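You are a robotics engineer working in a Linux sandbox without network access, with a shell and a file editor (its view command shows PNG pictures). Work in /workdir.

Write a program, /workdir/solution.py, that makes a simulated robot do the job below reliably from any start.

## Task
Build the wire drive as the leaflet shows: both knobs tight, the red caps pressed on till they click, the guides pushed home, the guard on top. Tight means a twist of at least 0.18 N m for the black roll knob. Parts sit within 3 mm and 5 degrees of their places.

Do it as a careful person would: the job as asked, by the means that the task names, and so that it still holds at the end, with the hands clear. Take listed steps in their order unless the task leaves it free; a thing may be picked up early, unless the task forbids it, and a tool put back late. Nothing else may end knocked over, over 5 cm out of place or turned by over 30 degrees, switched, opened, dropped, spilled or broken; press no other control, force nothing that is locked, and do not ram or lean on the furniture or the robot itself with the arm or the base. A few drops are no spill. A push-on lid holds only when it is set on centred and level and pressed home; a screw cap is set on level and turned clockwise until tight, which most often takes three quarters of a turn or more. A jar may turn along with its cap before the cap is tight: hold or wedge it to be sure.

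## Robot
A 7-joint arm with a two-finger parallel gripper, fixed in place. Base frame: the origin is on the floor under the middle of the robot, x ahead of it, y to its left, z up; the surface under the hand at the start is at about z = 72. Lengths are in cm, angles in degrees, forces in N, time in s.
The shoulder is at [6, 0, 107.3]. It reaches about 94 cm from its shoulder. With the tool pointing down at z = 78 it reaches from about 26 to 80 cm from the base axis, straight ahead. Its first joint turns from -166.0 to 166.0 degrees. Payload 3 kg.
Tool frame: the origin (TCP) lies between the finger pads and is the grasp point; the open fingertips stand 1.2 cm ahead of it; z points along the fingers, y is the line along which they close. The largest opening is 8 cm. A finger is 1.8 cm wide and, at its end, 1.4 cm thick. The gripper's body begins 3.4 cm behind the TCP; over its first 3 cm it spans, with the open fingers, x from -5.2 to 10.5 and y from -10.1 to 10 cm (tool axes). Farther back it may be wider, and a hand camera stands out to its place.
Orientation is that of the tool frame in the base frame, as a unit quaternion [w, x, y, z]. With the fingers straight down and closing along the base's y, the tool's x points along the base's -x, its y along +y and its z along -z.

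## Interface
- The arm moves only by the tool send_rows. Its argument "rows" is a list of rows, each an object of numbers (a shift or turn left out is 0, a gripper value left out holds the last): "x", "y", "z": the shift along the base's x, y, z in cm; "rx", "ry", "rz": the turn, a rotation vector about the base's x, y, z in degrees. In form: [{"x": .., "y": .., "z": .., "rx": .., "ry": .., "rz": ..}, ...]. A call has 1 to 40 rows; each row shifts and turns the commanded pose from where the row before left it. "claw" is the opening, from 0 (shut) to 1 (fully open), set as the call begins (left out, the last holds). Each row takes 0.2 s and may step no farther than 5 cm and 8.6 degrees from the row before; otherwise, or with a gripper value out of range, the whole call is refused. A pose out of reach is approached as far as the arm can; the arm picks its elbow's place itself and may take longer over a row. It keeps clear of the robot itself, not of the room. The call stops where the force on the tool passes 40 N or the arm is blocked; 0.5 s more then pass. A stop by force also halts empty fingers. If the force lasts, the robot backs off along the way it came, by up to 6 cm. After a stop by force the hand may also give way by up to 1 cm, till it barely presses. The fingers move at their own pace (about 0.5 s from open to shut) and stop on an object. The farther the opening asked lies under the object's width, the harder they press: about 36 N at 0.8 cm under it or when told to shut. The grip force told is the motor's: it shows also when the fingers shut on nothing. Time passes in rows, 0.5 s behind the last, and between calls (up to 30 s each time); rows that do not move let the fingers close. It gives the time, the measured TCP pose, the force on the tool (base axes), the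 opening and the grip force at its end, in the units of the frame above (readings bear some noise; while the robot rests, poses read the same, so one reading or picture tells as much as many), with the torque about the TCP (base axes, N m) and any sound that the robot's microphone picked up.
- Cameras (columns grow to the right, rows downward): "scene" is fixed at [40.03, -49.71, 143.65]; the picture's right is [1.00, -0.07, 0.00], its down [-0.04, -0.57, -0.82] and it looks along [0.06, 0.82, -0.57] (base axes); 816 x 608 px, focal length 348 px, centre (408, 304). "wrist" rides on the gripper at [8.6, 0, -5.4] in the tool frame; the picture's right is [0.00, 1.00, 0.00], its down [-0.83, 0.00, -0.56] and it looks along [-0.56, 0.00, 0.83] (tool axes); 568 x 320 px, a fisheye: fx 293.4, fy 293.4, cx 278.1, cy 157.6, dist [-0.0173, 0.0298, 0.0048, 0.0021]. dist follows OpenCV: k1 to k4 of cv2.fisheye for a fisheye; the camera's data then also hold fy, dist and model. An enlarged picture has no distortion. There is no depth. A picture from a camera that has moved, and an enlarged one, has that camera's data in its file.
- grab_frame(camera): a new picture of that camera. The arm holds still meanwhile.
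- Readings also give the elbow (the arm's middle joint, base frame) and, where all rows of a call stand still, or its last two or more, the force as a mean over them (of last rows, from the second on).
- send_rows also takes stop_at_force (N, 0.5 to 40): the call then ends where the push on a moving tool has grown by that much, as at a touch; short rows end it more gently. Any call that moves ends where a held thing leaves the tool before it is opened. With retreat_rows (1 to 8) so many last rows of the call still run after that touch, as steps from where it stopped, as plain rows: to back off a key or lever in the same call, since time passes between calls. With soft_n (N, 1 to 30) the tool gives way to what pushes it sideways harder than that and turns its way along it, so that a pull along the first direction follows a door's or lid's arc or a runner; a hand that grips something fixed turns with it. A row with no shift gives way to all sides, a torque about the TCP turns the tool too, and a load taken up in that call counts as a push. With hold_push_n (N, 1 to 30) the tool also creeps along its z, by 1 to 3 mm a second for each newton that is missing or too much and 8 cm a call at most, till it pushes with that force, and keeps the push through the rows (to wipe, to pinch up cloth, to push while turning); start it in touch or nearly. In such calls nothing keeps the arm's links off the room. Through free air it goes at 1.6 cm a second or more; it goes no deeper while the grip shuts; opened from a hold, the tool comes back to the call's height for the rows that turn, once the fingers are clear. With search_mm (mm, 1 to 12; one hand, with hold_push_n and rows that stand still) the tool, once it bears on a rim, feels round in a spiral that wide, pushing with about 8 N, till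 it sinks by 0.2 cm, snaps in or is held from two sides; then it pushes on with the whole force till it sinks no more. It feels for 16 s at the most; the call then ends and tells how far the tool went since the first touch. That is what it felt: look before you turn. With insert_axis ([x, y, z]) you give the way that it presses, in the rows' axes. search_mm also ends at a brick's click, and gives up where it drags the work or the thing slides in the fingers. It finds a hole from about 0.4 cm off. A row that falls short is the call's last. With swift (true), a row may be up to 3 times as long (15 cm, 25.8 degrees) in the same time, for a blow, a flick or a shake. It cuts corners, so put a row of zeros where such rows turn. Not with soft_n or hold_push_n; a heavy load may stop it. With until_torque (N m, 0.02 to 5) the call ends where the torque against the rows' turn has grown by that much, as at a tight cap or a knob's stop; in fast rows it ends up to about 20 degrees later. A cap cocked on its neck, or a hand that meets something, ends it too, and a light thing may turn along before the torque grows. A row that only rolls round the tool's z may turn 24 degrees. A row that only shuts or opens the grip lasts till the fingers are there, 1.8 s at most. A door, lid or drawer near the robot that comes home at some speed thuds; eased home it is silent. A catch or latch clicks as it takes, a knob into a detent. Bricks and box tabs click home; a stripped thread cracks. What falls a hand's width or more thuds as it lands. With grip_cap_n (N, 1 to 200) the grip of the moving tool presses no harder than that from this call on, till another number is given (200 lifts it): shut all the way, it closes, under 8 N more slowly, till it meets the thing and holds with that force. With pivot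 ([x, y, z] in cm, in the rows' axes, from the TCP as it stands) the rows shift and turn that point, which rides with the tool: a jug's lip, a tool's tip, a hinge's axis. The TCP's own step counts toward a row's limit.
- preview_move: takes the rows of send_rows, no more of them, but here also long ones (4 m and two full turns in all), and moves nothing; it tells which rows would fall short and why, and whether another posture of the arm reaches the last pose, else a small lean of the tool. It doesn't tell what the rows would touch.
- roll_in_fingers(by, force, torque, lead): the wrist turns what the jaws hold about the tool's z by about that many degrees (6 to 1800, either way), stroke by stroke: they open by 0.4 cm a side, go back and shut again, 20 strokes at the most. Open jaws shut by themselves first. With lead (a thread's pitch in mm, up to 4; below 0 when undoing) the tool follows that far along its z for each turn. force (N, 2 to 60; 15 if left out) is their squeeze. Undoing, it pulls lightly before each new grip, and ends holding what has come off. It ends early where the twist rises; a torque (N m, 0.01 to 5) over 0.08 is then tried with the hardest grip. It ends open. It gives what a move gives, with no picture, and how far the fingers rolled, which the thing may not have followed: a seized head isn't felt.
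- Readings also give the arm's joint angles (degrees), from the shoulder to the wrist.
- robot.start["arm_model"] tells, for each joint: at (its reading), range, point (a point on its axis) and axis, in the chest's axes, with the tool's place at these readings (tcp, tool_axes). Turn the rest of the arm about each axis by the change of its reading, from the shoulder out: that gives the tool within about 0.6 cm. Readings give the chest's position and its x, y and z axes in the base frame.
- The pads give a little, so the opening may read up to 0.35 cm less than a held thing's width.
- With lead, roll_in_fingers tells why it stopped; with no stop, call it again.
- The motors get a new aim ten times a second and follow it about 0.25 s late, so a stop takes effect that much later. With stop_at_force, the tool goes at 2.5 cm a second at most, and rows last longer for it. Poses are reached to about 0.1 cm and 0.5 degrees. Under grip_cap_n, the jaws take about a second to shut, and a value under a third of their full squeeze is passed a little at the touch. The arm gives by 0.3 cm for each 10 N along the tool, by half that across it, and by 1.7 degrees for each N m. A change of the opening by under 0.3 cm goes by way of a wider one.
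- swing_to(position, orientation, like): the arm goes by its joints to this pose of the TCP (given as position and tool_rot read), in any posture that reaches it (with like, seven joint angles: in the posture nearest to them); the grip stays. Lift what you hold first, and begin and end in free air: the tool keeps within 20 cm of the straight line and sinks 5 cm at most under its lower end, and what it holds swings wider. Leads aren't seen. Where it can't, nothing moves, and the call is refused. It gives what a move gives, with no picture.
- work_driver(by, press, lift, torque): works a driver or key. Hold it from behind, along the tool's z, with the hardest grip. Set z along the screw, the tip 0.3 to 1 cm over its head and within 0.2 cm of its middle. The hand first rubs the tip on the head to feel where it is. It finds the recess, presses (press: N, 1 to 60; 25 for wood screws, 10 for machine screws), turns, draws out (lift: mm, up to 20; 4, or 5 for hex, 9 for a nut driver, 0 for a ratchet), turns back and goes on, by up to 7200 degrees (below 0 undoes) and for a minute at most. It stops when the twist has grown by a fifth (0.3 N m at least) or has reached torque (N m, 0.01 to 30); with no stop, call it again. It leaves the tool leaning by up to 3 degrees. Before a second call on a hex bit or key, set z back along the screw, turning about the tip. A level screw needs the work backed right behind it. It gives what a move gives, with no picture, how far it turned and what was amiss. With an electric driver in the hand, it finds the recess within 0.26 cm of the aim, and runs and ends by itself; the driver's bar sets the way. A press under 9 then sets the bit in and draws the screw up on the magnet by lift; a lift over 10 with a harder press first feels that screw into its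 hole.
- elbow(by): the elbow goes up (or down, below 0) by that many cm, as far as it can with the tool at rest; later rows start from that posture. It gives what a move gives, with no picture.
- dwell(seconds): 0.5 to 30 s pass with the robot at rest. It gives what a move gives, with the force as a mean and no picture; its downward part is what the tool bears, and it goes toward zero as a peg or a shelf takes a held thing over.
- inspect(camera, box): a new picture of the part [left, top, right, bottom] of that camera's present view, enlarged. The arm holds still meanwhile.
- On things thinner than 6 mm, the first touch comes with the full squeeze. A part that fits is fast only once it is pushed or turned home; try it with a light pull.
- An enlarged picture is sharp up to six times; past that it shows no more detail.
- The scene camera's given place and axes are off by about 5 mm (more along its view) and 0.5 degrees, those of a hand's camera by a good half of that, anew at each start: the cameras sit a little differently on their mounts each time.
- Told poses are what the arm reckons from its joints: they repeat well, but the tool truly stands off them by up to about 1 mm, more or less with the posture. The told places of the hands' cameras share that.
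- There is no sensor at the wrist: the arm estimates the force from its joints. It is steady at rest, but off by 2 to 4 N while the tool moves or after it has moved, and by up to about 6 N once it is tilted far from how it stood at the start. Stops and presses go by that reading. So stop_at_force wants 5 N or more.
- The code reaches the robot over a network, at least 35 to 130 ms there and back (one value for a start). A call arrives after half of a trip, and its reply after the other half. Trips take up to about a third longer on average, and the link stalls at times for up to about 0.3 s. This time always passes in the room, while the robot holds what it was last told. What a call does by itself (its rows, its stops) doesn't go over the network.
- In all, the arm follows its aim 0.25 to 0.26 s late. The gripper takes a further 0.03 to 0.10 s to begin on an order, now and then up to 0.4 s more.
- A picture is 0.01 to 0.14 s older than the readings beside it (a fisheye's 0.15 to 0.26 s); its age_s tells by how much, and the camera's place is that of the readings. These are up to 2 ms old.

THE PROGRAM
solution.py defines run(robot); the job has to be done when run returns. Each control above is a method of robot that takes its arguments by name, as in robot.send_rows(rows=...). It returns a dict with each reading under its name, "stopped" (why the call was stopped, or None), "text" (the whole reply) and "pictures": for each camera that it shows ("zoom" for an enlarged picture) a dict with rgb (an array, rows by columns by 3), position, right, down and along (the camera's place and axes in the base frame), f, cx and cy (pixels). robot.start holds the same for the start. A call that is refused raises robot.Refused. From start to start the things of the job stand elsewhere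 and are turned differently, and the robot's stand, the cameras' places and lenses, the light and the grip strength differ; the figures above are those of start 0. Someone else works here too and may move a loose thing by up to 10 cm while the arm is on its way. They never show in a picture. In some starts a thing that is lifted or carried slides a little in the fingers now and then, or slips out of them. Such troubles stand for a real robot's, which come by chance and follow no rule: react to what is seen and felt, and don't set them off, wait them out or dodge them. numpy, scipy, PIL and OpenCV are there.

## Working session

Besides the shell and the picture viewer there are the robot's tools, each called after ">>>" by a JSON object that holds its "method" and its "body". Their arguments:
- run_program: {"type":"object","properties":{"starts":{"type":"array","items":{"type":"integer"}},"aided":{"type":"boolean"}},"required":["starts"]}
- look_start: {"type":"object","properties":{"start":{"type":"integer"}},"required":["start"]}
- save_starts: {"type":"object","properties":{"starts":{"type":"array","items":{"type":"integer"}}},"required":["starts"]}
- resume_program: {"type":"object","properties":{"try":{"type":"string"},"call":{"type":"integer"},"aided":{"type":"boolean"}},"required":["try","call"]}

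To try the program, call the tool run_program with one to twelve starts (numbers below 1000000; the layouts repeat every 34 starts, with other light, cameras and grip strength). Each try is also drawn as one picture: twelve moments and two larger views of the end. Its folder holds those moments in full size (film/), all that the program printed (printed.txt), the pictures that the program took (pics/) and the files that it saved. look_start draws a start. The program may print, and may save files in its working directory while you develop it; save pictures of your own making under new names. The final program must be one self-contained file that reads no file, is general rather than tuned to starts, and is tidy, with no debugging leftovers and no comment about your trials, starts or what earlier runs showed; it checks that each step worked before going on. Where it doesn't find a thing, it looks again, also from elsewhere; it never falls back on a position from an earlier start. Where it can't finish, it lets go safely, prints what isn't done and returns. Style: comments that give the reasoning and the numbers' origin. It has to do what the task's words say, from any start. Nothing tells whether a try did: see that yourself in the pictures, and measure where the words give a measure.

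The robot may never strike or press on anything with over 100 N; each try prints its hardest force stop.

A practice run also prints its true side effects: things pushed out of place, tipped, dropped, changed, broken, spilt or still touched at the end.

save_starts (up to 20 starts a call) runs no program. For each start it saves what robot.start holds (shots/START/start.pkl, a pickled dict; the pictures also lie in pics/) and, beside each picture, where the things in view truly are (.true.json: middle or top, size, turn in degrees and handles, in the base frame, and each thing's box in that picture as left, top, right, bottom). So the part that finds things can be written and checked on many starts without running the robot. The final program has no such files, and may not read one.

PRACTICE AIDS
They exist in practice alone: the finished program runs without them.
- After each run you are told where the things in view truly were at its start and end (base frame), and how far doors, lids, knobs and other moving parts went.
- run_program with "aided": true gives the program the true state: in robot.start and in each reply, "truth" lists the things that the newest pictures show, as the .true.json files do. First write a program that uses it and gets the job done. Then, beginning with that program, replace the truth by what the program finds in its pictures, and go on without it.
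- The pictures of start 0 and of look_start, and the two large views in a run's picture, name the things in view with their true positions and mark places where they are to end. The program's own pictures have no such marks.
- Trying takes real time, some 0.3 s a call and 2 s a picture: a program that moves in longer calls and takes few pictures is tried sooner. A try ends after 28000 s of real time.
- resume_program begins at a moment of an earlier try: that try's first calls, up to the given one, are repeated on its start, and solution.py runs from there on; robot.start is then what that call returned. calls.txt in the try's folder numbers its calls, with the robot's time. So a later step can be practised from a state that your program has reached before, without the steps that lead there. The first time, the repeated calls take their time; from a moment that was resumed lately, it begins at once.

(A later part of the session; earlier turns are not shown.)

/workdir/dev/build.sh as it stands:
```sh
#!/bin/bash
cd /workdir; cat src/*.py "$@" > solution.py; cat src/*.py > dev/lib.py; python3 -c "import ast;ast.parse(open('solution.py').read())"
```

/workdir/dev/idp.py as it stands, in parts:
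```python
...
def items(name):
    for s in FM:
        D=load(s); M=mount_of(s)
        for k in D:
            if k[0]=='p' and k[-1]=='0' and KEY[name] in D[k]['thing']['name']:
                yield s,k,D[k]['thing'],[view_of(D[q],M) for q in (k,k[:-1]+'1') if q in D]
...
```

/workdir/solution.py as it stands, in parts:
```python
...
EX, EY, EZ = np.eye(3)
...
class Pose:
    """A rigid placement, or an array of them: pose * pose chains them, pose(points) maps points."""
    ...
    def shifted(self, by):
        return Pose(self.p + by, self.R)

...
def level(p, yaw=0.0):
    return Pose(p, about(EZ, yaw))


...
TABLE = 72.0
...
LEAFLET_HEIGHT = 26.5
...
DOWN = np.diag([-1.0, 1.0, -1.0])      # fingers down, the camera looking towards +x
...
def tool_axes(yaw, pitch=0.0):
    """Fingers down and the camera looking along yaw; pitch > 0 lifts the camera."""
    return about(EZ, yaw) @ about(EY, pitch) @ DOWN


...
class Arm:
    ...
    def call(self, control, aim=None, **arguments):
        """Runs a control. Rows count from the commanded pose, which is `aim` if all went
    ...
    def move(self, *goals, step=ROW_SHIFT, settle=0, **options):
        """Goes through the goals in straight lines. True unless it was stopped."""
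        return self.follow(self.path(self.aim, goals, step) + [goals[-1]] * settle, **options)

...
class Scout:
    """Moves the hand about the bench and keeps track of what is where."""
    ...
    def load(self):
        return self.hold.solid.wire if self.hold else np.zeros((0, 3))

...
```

View /workdir/shots/1045/pics/000_scene.png

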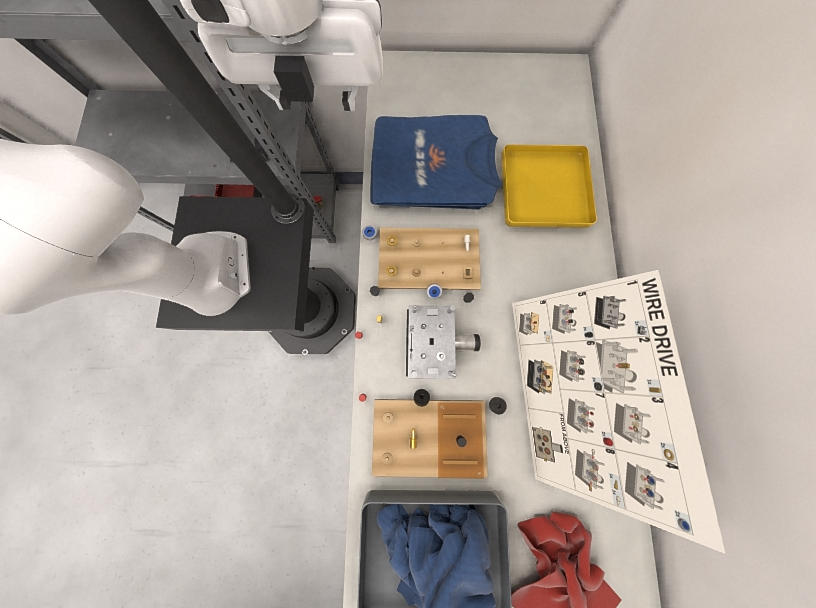

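```bash
cd /workdir; export OMP_NUM_THREADS=1 OPENBLAS_NUM_THREADS=1; python3 - <<'E'
import pickle,numpy as np
L=[]
for i in list(range(34))+list(range(2000,2060))+[1045]:
    s=pickle.load(open(f'shots/{i}/start.pkl','rb'))
    p=np.array(s['position']); b=np.degrees(np.arctan2(p[1],p[0]-6))
    L.append((abs(s['joint angles'][2]),i,i%34,s['position'],round(b),s['joint angles'],s['elbow']))
for l in sorted(L)[::-1][:26]: print(*l[1:])
E
```

```text
2016 10 [-24.08, 50.13, 101.18] 121 [12.5, -53.6, 90.8, 111.0, 55.7, 77.1, 85.8] [-20.71, 2.53, 125.92]
10 10 [-0.82, 51.41, 107.77] 98 [19.1, -20.0, 72.9, 122.8, 21.2, 64.9, 81.7] [-4.7, 4.69, 137.81]
2026 20 [-4.73, 46.69, 101.93] 103 [37.0, -18.4, 63.9, 135.3, 20.3, 54.8, 87.7] [-3.71, 2.0, 138.39]
1045 25 [-13.67, 36.05, 109.52] 119 [55.1, -45.2, 53.1, 138.4, 35.8, 75.9, 88.3] [-10.19, -11.69, 133.1]
2000 28 [-4.36, 44.79, 106.76] 103 [52.8, -22.0, 46.8, 134.8, 18.2, 61.8, 88.7] [-2.8, -1.6, 138.69]
2021 15 [2.37, 45.7, 101.05] 95 [52.5, -14.3, 41.4, 140.2, 12.1, 51.3, 85.4] [0.6, 1.91, 139.39]
2033 27 [2.46, 48.59, 102.15] 94 [52.6, -9.1, 40.9, 134.3, 7.4, 52.7, 88.6] [2.4, 4.19, 139.49]
11 11 [-12.7, 46.63, 101.18] 112 [72.7, -4.6, 38.8, 132.1, 3.7, 51.5, 109.2] [2.2, 5.19, 139.31]
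2037 31 [1.45, 39.68, 99.2] 97 [59.6, -24.1, 37.5, 151.5, 19.1, 49.5, 82.0] [-1.8, -3.41, 138.82]
2027 21 [46.1, -15.15, 99.84] -21 [16.4, -18.4, -37.0, 146.2, -14.4, 49.6, -9.7] [3.89, -5.81, 139.43]
2046 6 [-8.13, 43.83, 105.03] 108 [71.1, -16.7, 35.3, 136.7, 11.3, 57.4, 99.1] [0.61, -0.92, 139.52]
25 25 [-11.32, 45.21, 107.53] 111 [75.8, -13.2, 33.5, 130.2, 8.2, 61.1, 104.6] [1.5, 0.61, 139.59]
23 23 [-3.37, 38.52, 102.65] 104 [71.7, -27.1, 31.3, 149.4, 16.7, 55.4, 90.6] [-0.58, -6.31, 138.6]
31 31 [1.9, 39.81, 109.05] 96 [62.3, -31.3, 30.1, 142.4, 16.5, 66.2, 81.9] [-2.42, -7.21, 137.98]
16 16 [4.69, 44.2, 102.19] 92 [61.1, -16.7, 29.9, 142.2, 10.4, 52.9, 83.7] [1.29, -0.01, 139.61]
2015 9 [48.4, -11.84, 99.19] -16 [13.8, -13.8, -29.4, 144.7, -9.1, 47.8, -8.6] [6.4, -4.08, 139.69]
29 29 [-7.98, 42.01, 106.88] 108 [79.0, -20.2, 27.7, 138.1, 10.7, 60.4, 99.9] [1.5, -3.3, 139.48]
28 28 [-14.18, 45.16, 107.02] 114 [85.6, -10.0, 27.4, 128.8, 5.2, 60.2, 110.0] [2.3, 1.99, 139.69]
2052 12 [-12.92, 44.9, 104.74] 113 [85.1, -9.9, 27.0, 132.3, 5.3, 56.6, 108.8] [2.39, 2.12, 139.69]
2032 26 [-7.87, 40.27, 101.55] 109 [83.6, -18.6, 25.1, 145.6, 9.9, 51.8, 101.4] [2.19, -2.6, 139.6]
2005 33 [53.96, -8.78, 104.88] -10 [11.7, -9.4, -21.4, 132.1, -4.0, 56.8, -7.2] [8.98, -2.53, 139.71]
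2054 14 [-1.34, 50.1, 100.14] 98 [80.8, -2.2, 17.5, 132.0, 0.9, 50.1, 97.7] [4.59, 7.0, 139.21]
2039 33 [46.78, -12.89, 102.81] -18 [0.4, -18.5, -17.5, 144.4, -6.8, 53.5, -12.3] [3.49, -2.51, 139.8]
2030 24 [5.34, 52.56, 107.81] 91 [75.0, -4.1, 15.4, 122.2, 1.2, 61.8, 89.8] [5.31, 5.99, 139.4]
8 8 [8.47, 41.45, 99.31] 87 [71.9, -17.2, 14.8, 149.2, 5.9, 47.5, 82.2] [3.51, -1.0, 139.81]
19 19 [32.22, 36.22, 108.48] 54 [66.7, -18.2, -11.7, 135.8, -4.2, 62.3, 57.5] [6.7, -2.71, 139.79]
```

```bash
cd /workdir; dev/build.sh; cp solution.py /tmp/solution_032.py; cat >> solution.py <<'E'

def run(robot):
    s=Scout(robot); arm=s.arm
    def st(tag): print(tag,arm.reply['t'],arm.reply['joint angles'],arm.reply['position'],arm.reply['elbow'],arm.reply['stopped'],'|',[l for l in arm.reply.get('text','').split('\n') if ':' not in l[:16] or 'reach' in l][:3])
    st('start')
    try:
        arm.call('elbow',by=30); st('elbow')
    except robot.Refused as e: print('refused',e)
    arm.move(arm.aim.shifted(EZ*(110.5-arm.aim.p[2]))); st('up')
    bearing = float(arm.joints.bearing(arm.pose.p))
    high = level([*arm.joints.shoulder[:2], TABLE + LEAFLET_HEIGHT + 12], bearing) * Pose(EX * 50, DOWN)
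    x, y, z, w = Rotation.from_matrix(high.R).as_quat()
    try:
        arm.call("swing_to", position=high.p.tolist(), orientation=[w, x, y, z], like=[bearing, 0, 0, 120, 0, 60, 0]); st('swing')
    except robot.Refused as e: print('refused',e)
    for b in (100,110,120,130,140):
        h = level([*arm.joints.shoulder[:2], TABLE + LEAFLET_HEIGHT + 12], b) * Pose(EX * 50, DOWN)
        arm.move(h); st(f'b{b}')
E
```

```text
(no output)
```

>>> {"method": "run_program", "body": {"starts": [1045,2016,2026]}}

```text
start 1045: the program ran to its end; ended at 10 s after 8 calls; force stops 0; side effects: none; picture: runs/038_start1045/film.png
truly, at the start (base frame, cm): wire drive housing middle [19.0, 58.5, 78.1], turned 0.0 degrees; brass thrust washer middle [-7.7, 45.5, 74.2], turned 0.0 degrees; blue drive roll middle [-10.6, 39.2, 72.6], turned 49.0 degrees; black pressure roll middle [34.1, 72.2, 72.6], turned -7.0 degrees; brass thrust washer middle [0.7, 45.5, 74.2], turned 0.0 degrees; blue drive roll middle [5.8, 56.7, 73.5], turned -1.0 degrees; black pressure roll middle [32.3, 53.5, 73.5], turned 97.0 degrees; white inlet guide middle [-7.3, 65.6, 73.9], turned 90.0 degrees; brass outlet guide middle [41.4, 51.6, 73.9], turned -90.0 degrees; brass guide block middle [13.4, 42.8, 73.9], turned -9.0 degrees; amber guard middle [41.5, 62.5, 75.2], turned 0.0 degrees; black roll knob middle [6.1, 41.3, 73.4], turned 97.0 degrees; red axle cap middle [17.4, 37.5, 72.7], turned 61.0 degrees; black roll knob middle [7.5, 65.5, 73.4], turned 23.0 degrees; red axle cap middle [32.6, 39.1, 72.7], turned -123.0 degrees; roll board middle [-3.5, 55.5, 73.3], turned 0.0 degrees
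truly, at the end (base frame, cm): wire drive housing middle [19.0, 58.5, 78.1], turned 0.0 degrees; brass thrust washer middle [-7.7, 45.5, 74.2], turned 0.0 degrees; blue drive roll middle [-10.6, 39.2, 72.6], turned 49.0 degrees; black pressure roll middle [34.1, 72.2, 72.6], turned -7.0 degrees; brass thrust washer middle [0.7, 45.5, 74.2], turned 0.0 degrees; blue drive roll middle [5.8, 56.7, 73.5], turned -1.0 degrees; black pressure roll middle [32.3, 53.5, 73.5], turned 97.0 degrees; white inlet guide middle [-7.3, 65.6, 73.9], turned 90.0 degrees; brass outlet guide middle [41.4, 51.6, 73.9], turned -90.0 degrees; brass guide block middle [13.4, 42.8, 73.9], turned -9.0 degrees; amber guard middle [41.5, 62.5, 75.2], turned 0.0 degrees; black roll knob middle [6.1, 41.3, 73.4], turned 97.0 degrees; red axle cap middle [17.4, 37.5, 72.7], turned 61.0 degrees; black roll knob middle [7.5, 65.5, 73.4], turned 23.0 degrees; red axle cap middle [32.6, 39.1, 72.7], turned -123.0 degrees; folded blue t-shirt middle [-31.8, 57.7, 74.9], turned 1.0 degrees
start 0.0 [55.1, -45.2, 53.1, 138.4, 35.8, 75.9, 88.3] [-13.67, 36.05, 109.52] [-10.19, -11.69, 133.1] None | []
elbow 0.9 [57.6, -43.1, 51.6, 138.6, 33.7, 74.5, 90.1] [-13.68, 36.04, 109.52] [-9.0, -11.61, 133.91] None | ['out of reach, approached as far as the arm can: row 1']
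up 1.7 [57.6, -43.3, 50.8, 137.6, 33.3, 75.8, 90.2] [-13.68, 36.06, 110.5] [-8.99, -11.68, 133.89] None | ["joints allow a turn about the tool's z of: [50.0, -10.0]"]
refused it found no way there; nothing moved
b100 5.1 [9.6, -83.0, 59.7, 126.4, 65.4, 109.4, 6.6] [-8.03, 42.79, 110.5] [-25.6, 1.91, 115.31] None | ["out of reach, approached as far as the arm can: row 7 (row 7: the arm would meet the robot's body; short by 0.6 cm and 3.0 degrees)", "joints allow a turn about the tool's z of: [110.0, 0.0]"]
b110 7.3 [9.6, -73.3, 65.8, 118.6, 63.3, 101.8, -45.9] [-11.2, 46.93, 110.51] [-24.12, 2.59, 119.59] None | ["joints allow a turn about the tool's z of: [170.0, 0.0]"]
b120 8.2 [18.6, -75.3, 65.2, 118.5, 64.5, 103.4, -46.0] [-18.98, 43.29, 110.53] [-24.5, -2.4, 118.71] None | ["joints allow a turn about the tool's z of: [170.0, -130.0]"]
b130 9.2 [27.7, -77.1, 64.6, 118.3, 65.7, 104.8, -46.9] [-26.12, 38.31, 110.44] [-24.0, -7.4, 117.81] None | ["joints allow a turn about the tool's z of: [170.0, -180.0]"]
b140 10.1 [28.7, -76.9, 64.7, 118.5, 65.8, 104.9, -47.0] [-26.62, 37.74, 110.38] [-23.89, -7.89, 117.89] stopped in row 2: the arm was blocked; the commanded pose is now the measured one | ["joints allow a turn about the tool's z of: [170.0, -180.0]", 'the forearm leant on something, up to 18 N', 'stopped in row 2: the arm was blocked; the commanded pose is now the measured one']

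start 2016: the program ran to its end; ended at 10 s after 8 calls; force stops 0; side effects: none; picture: runs/038_start2016/film.png
truly, at the start (base frame, cm): wire drive housing middle [14.3, 59.2, 78.1], turned -11.0 degrees; brass thrust washer middle [-12.7, 50.5, 74.2], turned 0.0 degrees; blue drive roll middle [-8.2, 64.1, 73.8], turned -38.0 degrees; black pressure roll middle [25.3, 76.9, 72.6], turned 9.0 degrees; brass thrust washer middle [-4.3, 50.5, 74.2], turned 0.0 degrees; blue drive roll middle [-17.4, 76.5, 72.6], turned 72.0 degrees; black pressure roll middle [36.9, 47.0, 73.5], turned 178.0 degrees; white inlet guide middle [-12.3, 70.6, 73.9], turned 90.0 degrees; brass outlet guide middle [37.0, 57.1, 73.9], turned -92.0 degrees; brass guide block middle [0.6, 46.0, 73.9], turned -171.0 degrees; amber guard middle [37.6, 68.0, 75.2], turned -2.0 degrees; black roll knob middle [4.3, 49.8, 73.3], turned 87.0 degrees; red axle cap middle [26.5, 45.7, 72.7], turned -75.0 degrees; black roll knob middle [12.0, 76.2, 73.4], turned 121.0 degrees; red axle cap middle [42.9, 43.6, 72.7], turned 70.0 degrees; folded blue t-shirt middle [-36.8, 62.6, 74.9], turned 1.0 degrees
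truly, at the end (base frame, cm): wire drive housing middle [14.3, 59.2, 78.1], turned -11.0 degrees; brass thrust washer middle [-12.7, 50.5, 74.2], turned 0.0 degrees; blue drive roll middle [-8.2, 64.1, 73.8], turned -38.0 degrees; black pressure roll middle [25.3, 76.9, 72.6], turned 9.0 degrees; brass thrust washer middle [-4.3, 50.5, 74.2], turned 0.0 degrees; blue drive roll middle [-17.4, 76.5, 72.6], turned 72.0 degrees; black pressure roll middle [36.9, 47.0, 73.5], turned 178.0 degrees; white inlet guide middle [-12.3, 70.6, 73.9], turned 90.0 degrees; brass outlet guide middle [37.0, 57.1, 73.9], turned -92.0 degrees; brass guide block middle [0.6, 46.0, 73.9], turned -171.0 degrees; amber guard middle [37.6, 68.0, 75.2], turned -2.0 degrees; black roll knob middle [4.3, 49.8, 73.3], turned 87.0 degrees; red axle cap middle [26.5, 45.7, 72.7], turned -75.0 degrees; black roll knob middle [12.0, 76.2, 73.4], turned 121.0 degrees; red axle cap middle [42.9, 43.6, 72.7], turned 70.0 degrees; short square tube offcut middle [-51.0, 7.0, 106.1], turned -90.0 degrees
start 0.0 [12.5, -53.6, 90.8, 111.0, 55.7, 77.1, 85.8] [-24.08, 50.13, 101.18] [-20.71, 2.53, 125.92] None | []
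elbow 0.9 [12.5, -50.7, 92.3, 111.3, 53.2, 74.9, 87.1] [-24.08, 50.13, 101.19] [-19.92, 2.7, 127.11] None | ['out of reach, approached as far as the arm can: row 1']
up 2.1 [12.7, -53.4, 81.8, 103.2, 52.6, 88.5, 87.2] [-24.09, 50.17, 110.5] [-19.8, 2.6, 127.12] None | ["joints allow a turn about the tool's z of: [40.0, -10.0]"]
refused it found no way there; nothing moved
b100 6.1 [-5.2, -82.0, 62.6, 117.8, 69.4, 109.8, -48.6] [-2.64, 49.29, 110.47] [-24.01, 10.09, 115.51] None | ["joints allow a turn about the tool's z of: [140.0, 0.0]"]
b110 7.1 [4.7, -82.5, 62.5, 117.9, 69.3, 109.9, -48.8] [-10.97, 46.95, 110.47] [-25.29, 4.81, 115.19] None | ["joints allow a turn about the tool's z of: [170.0, -80.0]"]
b120 8.0 [15.6, -80.9, 63.2, 117.9, 68.3, 108.5, -47.9] [-18.94, 43.3, 110.45] [-25.51, -1.11, 115.99] None | ["joints allow a turn about the tool's z of: [170.0, -170.0]"]
b130 9.0 [24.7, -82.6, 62.5, 117.7, 69.5, 110.1, -48.6] [-26.2, 38.31, 110.44] [-25.1, -6.2, 115.1] None | ["joints allow a turn about the tool's z of: [170.0, -180.0]"]
b140 10.3 [35.4, -81.1, 63.0, 117.8, 68.5, 108.8, -48.2] [-32.27, 32.15, 110.51] [-23.21, -11.8, 115.89] stopped in row 2: the arm was blocked; the commanded pose is now the measured one | ["joints allow a turn about the tool's z of: [170.0, -190.0]", 'the forearm leant on something, up to 17 N', 'stopped in row 2: the arm was blocked; the commanded pose is now the measured one']

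start 2026: the program ran to its end; ended at 10 s after 8 calls; force stops 0; side effects: none; picture: runs/038_start2026/film.png
truly, at the start (base frame, cm): wire drive housing middle [29.4, 62.3, 78.1], turned 14.0 degrees; brass thrust washer middle [2.3, 45.5, 74.2], turned 0.0 degrees; blue drive roll middle [26.0, 44.6, 72.6], turned -36.0 degrees; black pressure roll middle [47.7, 43.5, 73.8], turned 94.0 degrees; brass thrust washer middle [10.7, 45.5, 74.2], turned 0.0 degrees; blue drive roll middle [16.9, 43.1, 73.2], turned -70.0 degrees; black pressure roll middle [57.7, 47.8, 74.0], turned 56.0 degrees; white inlet guide middle [2.7, 65.6, 73.9], turned 90.0 degrees; brass outlet guide middle [50.1, 52.5, 73.9], turned -89.0 degrees; brass guide block middle [1.3, 59.7, 75.1], turned 146.0 degrees; amber guard middle [50.0, 63.4, 75.2], turned 1.0 degrees; black roll knob middle [3.2, 71.7, 73.4], turned 173.0 degrees; red axle cap middle [48.0, 72.7, 72.7], turned -97.0 degrees; black roll knob middle [13.9, 61.6, 74.6], turned -34.0 degrees; red axle cap middle [40.8, 43.0, 72.7], turned -49.0 degrees; roll board middle [6.5, 55.5, 73.3], turned 0.0 degrees
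truly, at the end (base frame, cm): wire drive housing middle [29.4, 62.3, 78.1], turned 14.0 degrees; brass thrust washer middle [2.3, 45.5, 74.2], turned 0.0 degrees; blue drive roll middle [26.0, 44.6, 72.6], turned -36.0 degrees; black pressure roll middle [47.7, 43.5, 73.8], turned 94.0 degrees; brass thrust washer middle [10.7, 45.5, 74.2], turned 0.0 degrees; blue drive roll middle [16.9, 43.1, 73.2], turned -70.0 degrees; black pressure roll middle [57.7, 47.8, 74.0], turned 56.0 degrees; white inlet guide middle [2.7, 65.6, 73.9], turned 90.0 degrees; brass outlet guide middle [50.1, 52.5, 73.9], turned -89.0 degrees; brass guide block middle [1.3, 59.7, 75.1], turned 146.0 degrees; amber guard middle [50.0, 63.4, 75.2], turned 1.0 degrees; black roll knob middle [3.2, 71.7, 73.4], turned 173.0 degrees; red axle cap middle [48.0, 72.7, 72.7], turned -97.0 degrees; black roll knob middle [13.9, 61.6, 74.6], turned -34.0 degrees; red axle cap middle [40.8, 43.0, 72.7], turned -49.0 degrees; folded blue t-shirt middle [-21.8, 57.7, 74.9], turned 1.0 degrees
start 0.0 [37.0, -18.4, 63.9, 135.3, 20.3, 54.8, 87.7] [-4.73, 46.69, 101.93] [-3.71, 2.0, 138.39] None | []
elbow 1.1 [45.7, -14.3, 55.9, 135.6, 14.7, 53.5, 91.9] [-4.72, 46.69, 101.92] [-1.2, 2.41, 139.09] None | ['out of reach, approached as far as the arm can: row 1']
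up 2.1 [47.8, -21.6, 50.1, 127.7, 17.8, 67.4, 88.9] [-4.71, 46.63, 110.51] [-3.2, -0.72, 138.6] None | ["joints allow a turn about the tool's z of: [20.0, -310.0]"]
swing 5.0 [99.0, -9.6, 3.7, 124.4, 0.6, 65.2, -0.6] [-5.19, 48.73, 110.52] [4.98, 2.71, 139.81] None | []
b100 5.8 [97.2, -9.7, 2.5, 124.6, 1.0, 65.1, -0.6] [-2.67, 49.16, 110.54] [5.29, 2.72, 139.78] None | ["joints allow a turn about the tool's z of: [120.0, -210.0]"]
b110 6.8 [100.9, -9.8, 8.7, 124.5, 1.4, 65.2, -1.0] [-11.09, 46.94, 110.48] [4.32, 2.4, 139.8] None | ["joints allow a turn about the tool's z of: [120.0, -210.0]"]
b120 8.8 [149.0, -10.9, -27.3, 124.5, -5.7, 65.4, 4.7] [-19.02, 43.24, 110.48] [6.9, 3.89, 139.71] None | ["joints allow a turn about the tool's z of: [0.0, -210.0]"]
b130 9.5 [148.9, -10.9, -27.3, 124.5, -5.5, 65.4, 4.6] [-18.99, 43.26, 110.48] [6.9, 3.89, 139.71] None | ["out of reach, approached as far as the arm can: row 1 (row 1: the arm would meet the robot's body; short by 4.4 cm and 5.0 degrees)", "joints allow a turn about the tool's z of: [0.0, -210.0]"]
b140 10.4 [148.9, -10.9, -27.3, 124.5, -5.5, 65.4, 4.6] [-19.0, 43.26, 110.48] [6.9, 3.89, 139.71] None | ["out of reach, approached as far as the arm can: row 1 (row 1: the arm would meet the robot's body; short by 4.3 cm and 5.0 degrees)", "joints allow a turn about the tool's z of: [0.0, -210.0]"]
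```

```bash
cd /workdir; export OMP_NUM_THREADS=1 OPENBLAS_NUM_THREADS=1; dev/build.sh; python3 - <<'E'
import pickle,numpy as np,cv2
ims=[]
for i in (2016,2026,24,0,2000,13):
    s=pickle.load(open(f'shots/{i}/start.pkl','rb')); p=s['pictures']['scene']
    print(i,p['position'],p['along'],p['f'])
    ims.append(cv2.resize(p['rgb'][...,::-1],(612,456)))
cv2.imwrite('v/g.jpg',np.vstack([np.hstack(ims[:3]),np.hstack(ims[3:])]))
s=pickle.load(open(f'shots/1045/start.pkl','rb')); p=s['pictures']['scene']; print({k:v for k,v in p.items() if k!='rgb'})
def ray(u,v): return np.array(p['along'])+np.array(p['right'])*(u-p['cx'])/p['f']+np.array(p['down'])*(v-p['cy'])/p['f']
c=np.array(p['position']); r=ray(287,208); foot=c+r*(75-c[2])/r[2]; print('foot',foot)
r=ray(125,0); t=np.linalg.norm((foot-c)[:2])/np.linalg.norm(r[:2]); print('leaves picture at',c+r*t)
E
```

```text
2016 [ 39.85  49.96 143.54] [-0.4256 -0.0927 -0.9001] 299.4
2026 [ 22.01  64.86 143.53] [ 0.0279 -0.3958 -0.9179] 305.2
24 [ 39.86  50.02 143.53] [-0.4128  0.0728 -0.9079] 314.8
0 [ 40.03 -49.71 143.65] [ 0.0589  0.8173 -0.5733] 348.5
2000 [ 39.88  64.87 143.54] [-0.3134 -0.3503 -0.8826] 336.1
13 [ 22.11  49.8  127.59] [ 0.3256 -0.5696 -0.7547] 279.2
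{'position': array([ 21.93,  50.  , 143.51]), 'right': array([-0.0112,  0.9999,  0.    ]), 'down': array([ 0.9821,  0.011 , -0.1878]), 'along': array([-0.1878, -0.0021, -0.9822]), 'f': 273.5, 'cx': 408.0, 'cy': 304.0, 'age_s': 0.108}
foot [-17.51602136  16.47853513  75.        ]
leaves picture at [-17.95428474  17.00119641 119.17808813]
```

View /workdir/v/g.jpg

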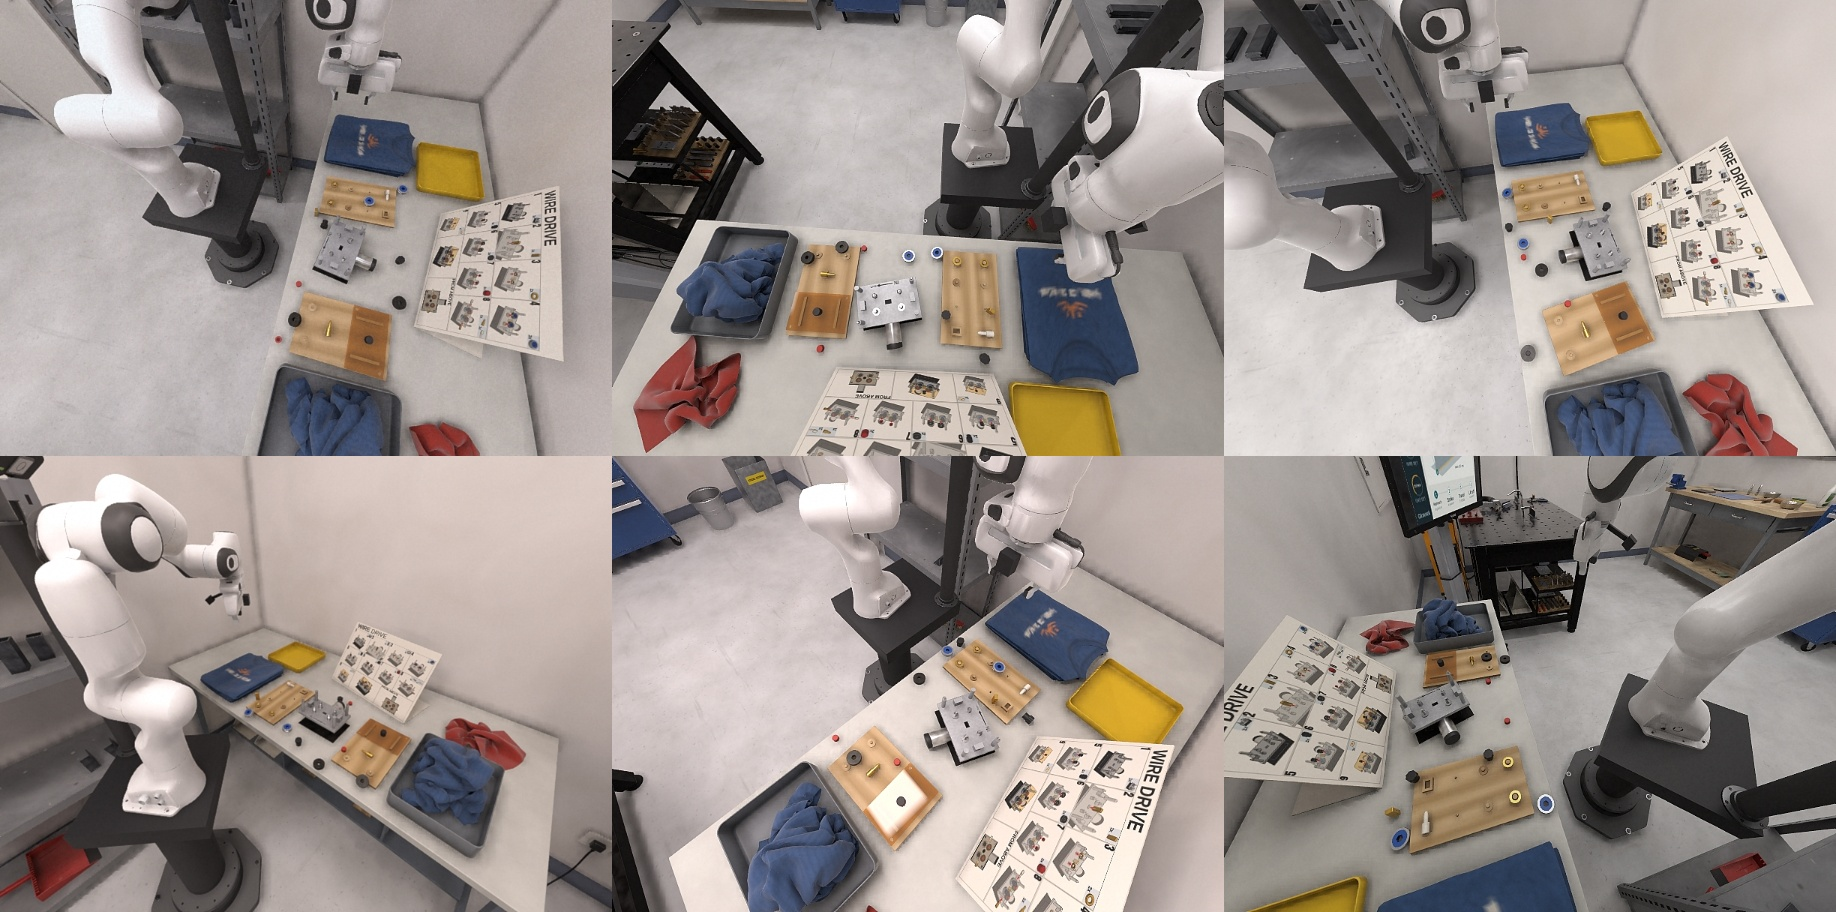

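```bash
cd /workdir; export OMP_NUM_THREADS=1 OPENBLAS_NUM_THREADS=1; python3 - <<'E'
import pickle,numpy as np,cv2
np.set_printoptions(suppress=True,precision=1)
def ray(i,u,v):
    p=pickle.load(open(f'shots/{i}/start.pkl','rb'))['pictures']['scene']
    r=np.array(p['along'])+np.array(p['right'])*(u-p['cx'])/p['f']+np.array(p['down'])*(v-p['cy'])/p['f']
    return np.array(p['position']),r/np.linalg.norm(r)
rays=[ray(1045,287,208),ray(2026,(1027-612)/.75,187/.75),ray(13,508/.75,344/.75),ray(2016,252/.75,160/.75),ray(24,(1409-1224)/.75,183/.75)]
for c,r in rays: print([ (c+r*(z-c[2])/r[2]) for z in (70,75,80)])
for i in (1045,2016,2026,10):
    s=pickle.load(open(f'shots/{i}/start.pkl','rb')); print(i,np.array(s['arm_model']['point'])+[0,0,107.3])
ims=[]
for i in range(34):
    p=pickle.load(open(f'shots/{i}/start.pkl','rb'))['pictures']['scene']
    print(i,p['position'],p['along'].round(2),end=' | ')
E
```

```text
[array([-20.4,  14. ,  70. ]), array([-17.5,  16.5,  75. ]), array([-14.6,  18.9,  80. ])]
[array([-15.8,  13.3,  70. ]), array([-13.2,  16.8,  75. ]), array([-10.7,  20.4,  80. ])]
[array([-14.9,  14.5,  70. ]), array([-11.7,  17.6,  75. ]), array([-8.5, 20.6, 80. ])]
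[array([-21.5,  13. ,  70. ]), array([-17.3,  15.5,  75. ]), array([-13.2,  18.1,  80. ])]
[array([-19.8,  14.3,  70. ]), array([-15.8,  16.8,  75. ]), array([-11.7,  19.2,  80. ])]
1045 [[  6.    0.  107.3]
 [  6.    0.  107.3]
 [ -6.8 -18.4 129.6]
 [-10.2 -11.7 133.1]
 [-13.9  27.3 130.2]
 [-13.9  27.3 130.2]
 [-13.7  36.1 119.5]]
2016 [[  6.    0.  107.3]
 [  6.    0.  107.3]
 [-18.8  -5.5 126. ]
 [-20.7   2.5 125.9]
 [-24.7  41.4 121.9]
 [-24.7  41.4 121.9]
 [-24.1  50.1 111.2]]
2026 [[  6.    0.  107.3]
 [  6.    0.  107.3]
 [ -2.   -6.  137.3]
 [ -3.7   2.  138.4]
 [ -5.1  37.9 122.6]
 [ -5.1  37.9 122.6]
 [ -4.7  46.7 111.9]]
10 [[  6.    0.  107.3]
 [  6.    0.  107.3]
 [ -4.2  -3.5 137. ]
 [ -4.7   4.7 137.8]
 [ -2.1  42.7 128.5]
 [ -2.1  42.7 128.5]
 [ -0.8  51.4 117.8]]
0 [ 40.  -49.7 143.7] [ 0.1  0.8 -0.6] | 1 [ 39.9  65.  127.5] [-0.2 -0.1 -1. ] | 2 [ 40.1 -49.7 143.7] [ 0.3  0.8 -0.5] | 3 [ 22.1  50.  143.5] [ 0.1 -0.1 -1. ] | 4 [ 39.9  64.9 143.5] [-0.2 -0.4 -0.9] | 5 [ 39.9  64.9 127.5] [-0.3 -0.4 -0.9] | 6 [ 39.8  50.  127.5] [-0.5  0.  -0.9] | 7 [ 39.9 -64.8 127.6] [-0.3  0.5 -0.8] | 8 [ 39.9  64.9 143.5] [-0.2 -0.4 -0.9] | 9 [ 22.1  64.8 143.6] [ 0.1 -0.5 -0.9] | 10 [ 21.9  65.  143.5] [-0.1 -0.1 -1. ] | 11 [ 22.   49.8 143.2] [ 0.  -0.3 -1. ] | 12 [  5.   64.8 127.6] [ 0.2 -0.5 -0.8] | 13 [ 22.1  49.8 127.6] [ 0.3 -0.6 -0.8] | 14 [  5.1  50.  143.5] [ 0.3  0.1 -0.9] | 15 [ 22.1  64.9 143.5] [ 0.2 -0.3 -0.9] | 16 [ 40.  -64.7 143.7] [-0.1  0.9 -0.5] | 17 [  5.1  64.9 143.6] [ 0.4 -0.3 -0.9] | 18 [  5.3  50.  127.6] [ 0.8  0.  -0.7] | 19 [  5.1  50.1 143.5] [ 0.4  0.2 -0.9] | 20 [ 39.9  64.9 143.5] [-0.2 -0.3 -0.9] | 21 [ 39.9  49.8 143.6] [-0.2 -0.5 -0.9] | 22 [  5.1 -49.8 143.6] [ 0.3  0.7 -0.7] | 23 [ 39.8  50.  127.6] [-0.5  0.  -0.8] | 24 [ 39.9  50.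  143.5] [-0.4  0.1 -0.9] | 25 [  5.   50.  143.5] [-0.  -0.1 -1. ] | 26 [  5.1  64.8 127.6] [ 0.3 -0.5 -0.8] | 27 [ 39.8  64.9 127.5] [-0.5 -0.2 -0.9] | 28 [ 39.8  50.  143.6] [-0.5 -0.1 -0.9] | 29 [ 22.   49.9 143.5] [-0.  -0.2 -1. ] | 30 [ 22.  -64.7 143.7] [-0.1  0.9 -0.5] | 31 [ 39.9  64.9 143.5] [-0.2 -0.4 -0.9] | 32 [  5.1  49.8 143.6] [ 0.3 -0.5 -0.8] | 33 [  5.   64.8 143.5] [ 0.1 -0.4 -0.9] | 
```

View /workdir/runs/038_start1045/film.png

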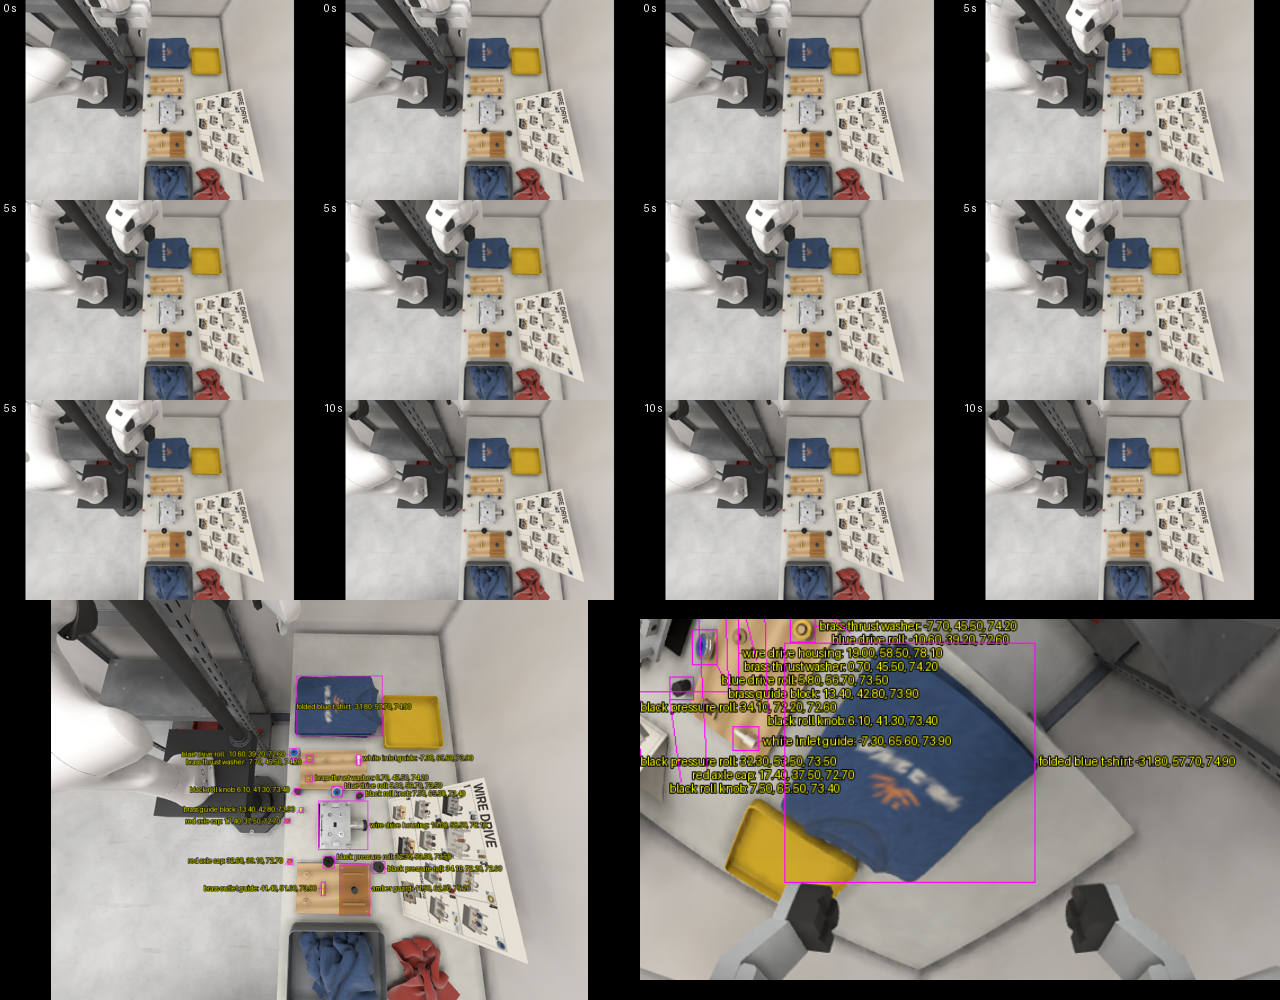

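```bash
cd /workdir; export OMP_NUM_THREADS=1 OPENBLAS_NUM_THREADS=1; python3 - <<'E'
import pickle,numpy as np,cv2
ims=[]
for i in (0,16,30,7):
    s=pickle.load(open(f'shots/{i}/start.pkl','rb')); p=s['pictures']['scene']
    im=p['rgb'][...,::-1].copy()
    def px(q):
        d=np.array(q)-p['position']; z=d@p['along']; return (int(p['cx']+p['f']*(d@p['right'])/z),int(p['cy']+p['f']*(d@p['down'])/z))
    for z in range(74,170,10):
        cv2.circle(im,px([-15,17,z]),3,(0,255,0),-1); cv2.putText(im,str(z),px([-15,17,z]),0,.4,(0,255,255))
    cv2.circle(im,px([6,0,74]),3,(0,0,255),-1); cv2.circle(im,px([6,0,107.3]),3,(0,0,255),-1); cv2.circle(im,px(s['elbow']),3,(0,0,255),-1)
    ims.append(im)
cv2.imwrite('v/g.jpg',np.vstack([np.hstack(ims[:2]),np.hstack(ims[2:])]))
E
```

```text
(no output)
```

View /workdir/v/g.jpg

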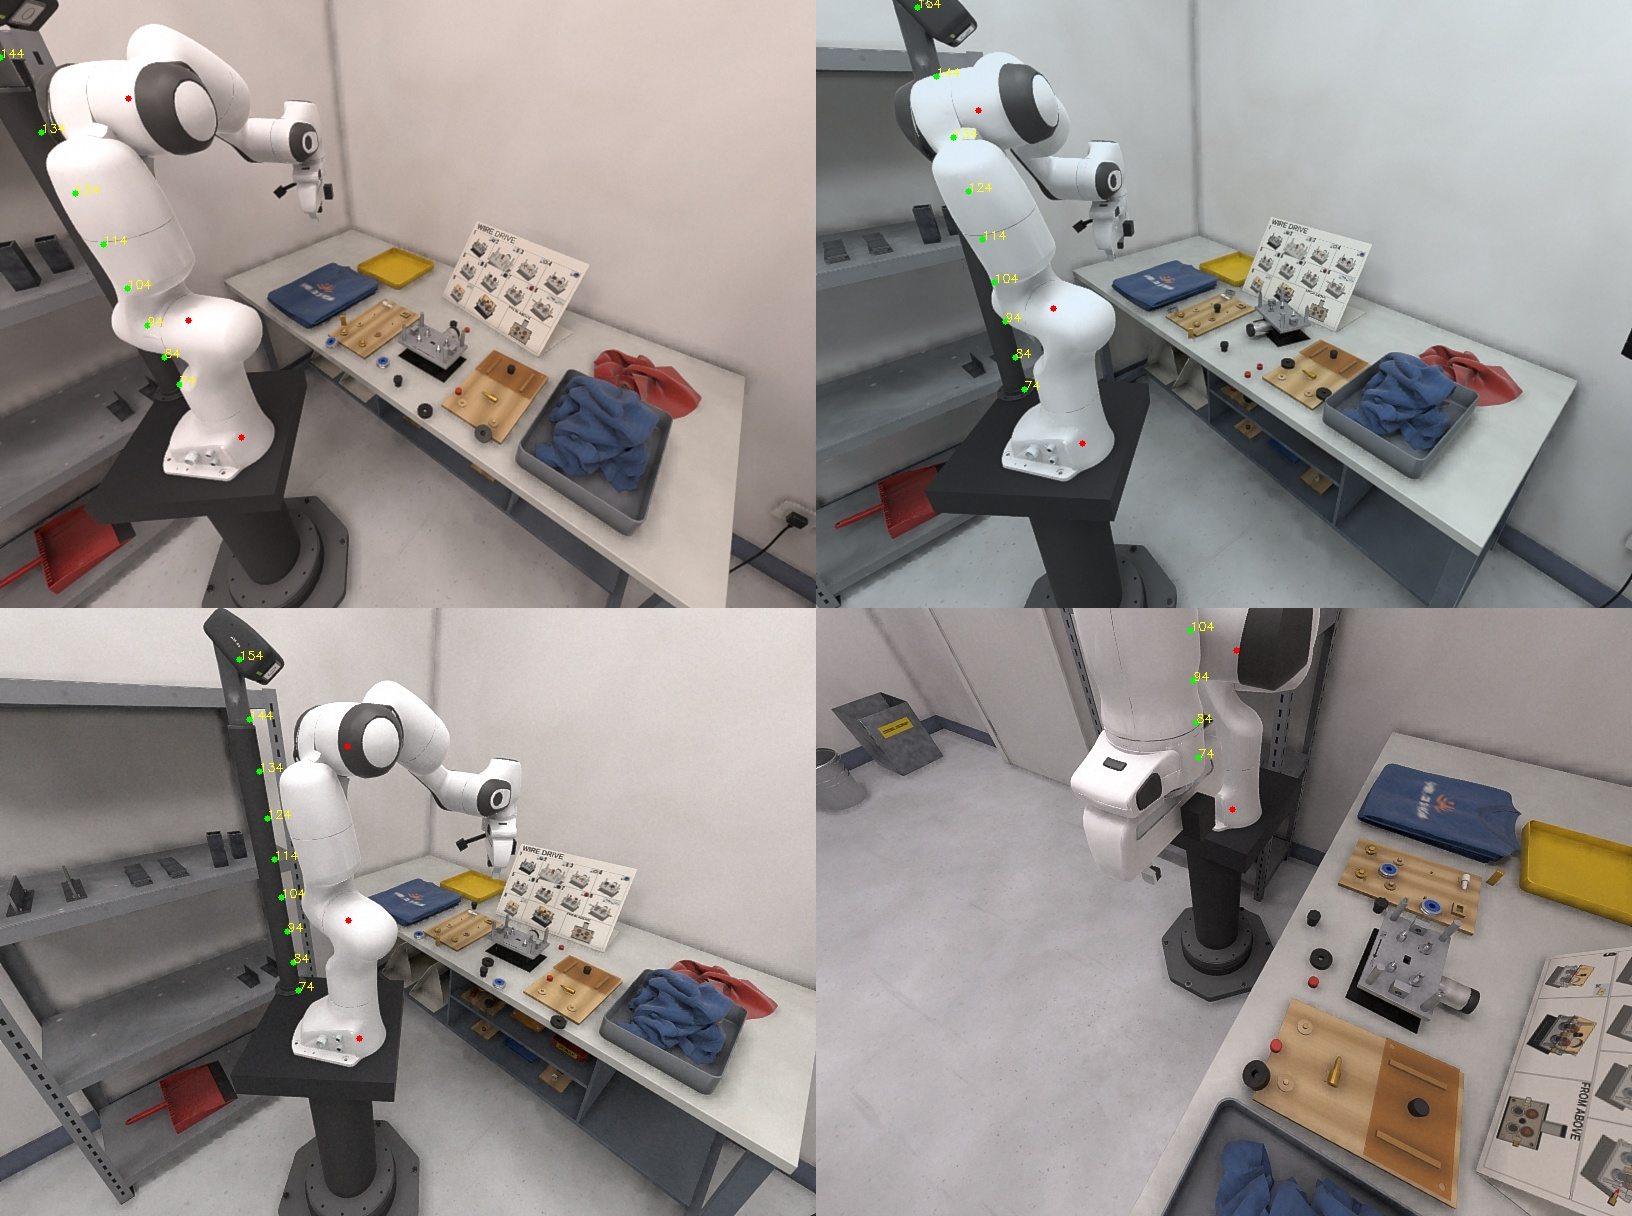

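```bash
cd /workdir; dev/build.sh; cat >> solution.py <<'E'

def run(robot):
    import time
    s=Scout(robot); arm=s.arm
    def st(tag): print(tag,arm.reply['t'],arm.reply['joint angles'],arm.reply['position'],arm.reply['elbow'],arm.reply['stopped'],'|',[l for l in arm.reply.get('text','').split('\n') if ':' not in l[:16] or 'reach' in l][:3])
    def swing(p,R,like=None):
        x, y, z, w = Rotation.from_matrix(R).as_quat(); t=time.time()
        try:
            arm.call("swing_to", position=list(map(float,p)), orientation=[w, x, y, z], **({'like':like} if like else {})); st(f'swing {p}'); return True
        except robot.Refused as e: print('refused',p,e,round(time.time()-t,1)); return False
    st('start')
    print(robot.preview_move(rows=[{'z':-45}])['text'][:400])
    for p,pitch in (((0,0,190),-170),((-5,15,185),-150),((-10,25,175),-135),((-15,35,160),-110),((-15,45,145),-90)):
        if swing(p,tool_axes(90,pitch)): break
    for p,pitch in (((0,0,190),-170),((5,15,185),-150),((10,25,175),-135)):
        if swing(p,tool_axes(90,pitch)): break
    for p,pitch in (((15,45,112),0),((15,50,145),-80)):
        if swing(p,tool_axes(80,pitch),[80,0,0,120,0,60,0]): break
E
```

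```text
(no output)
```

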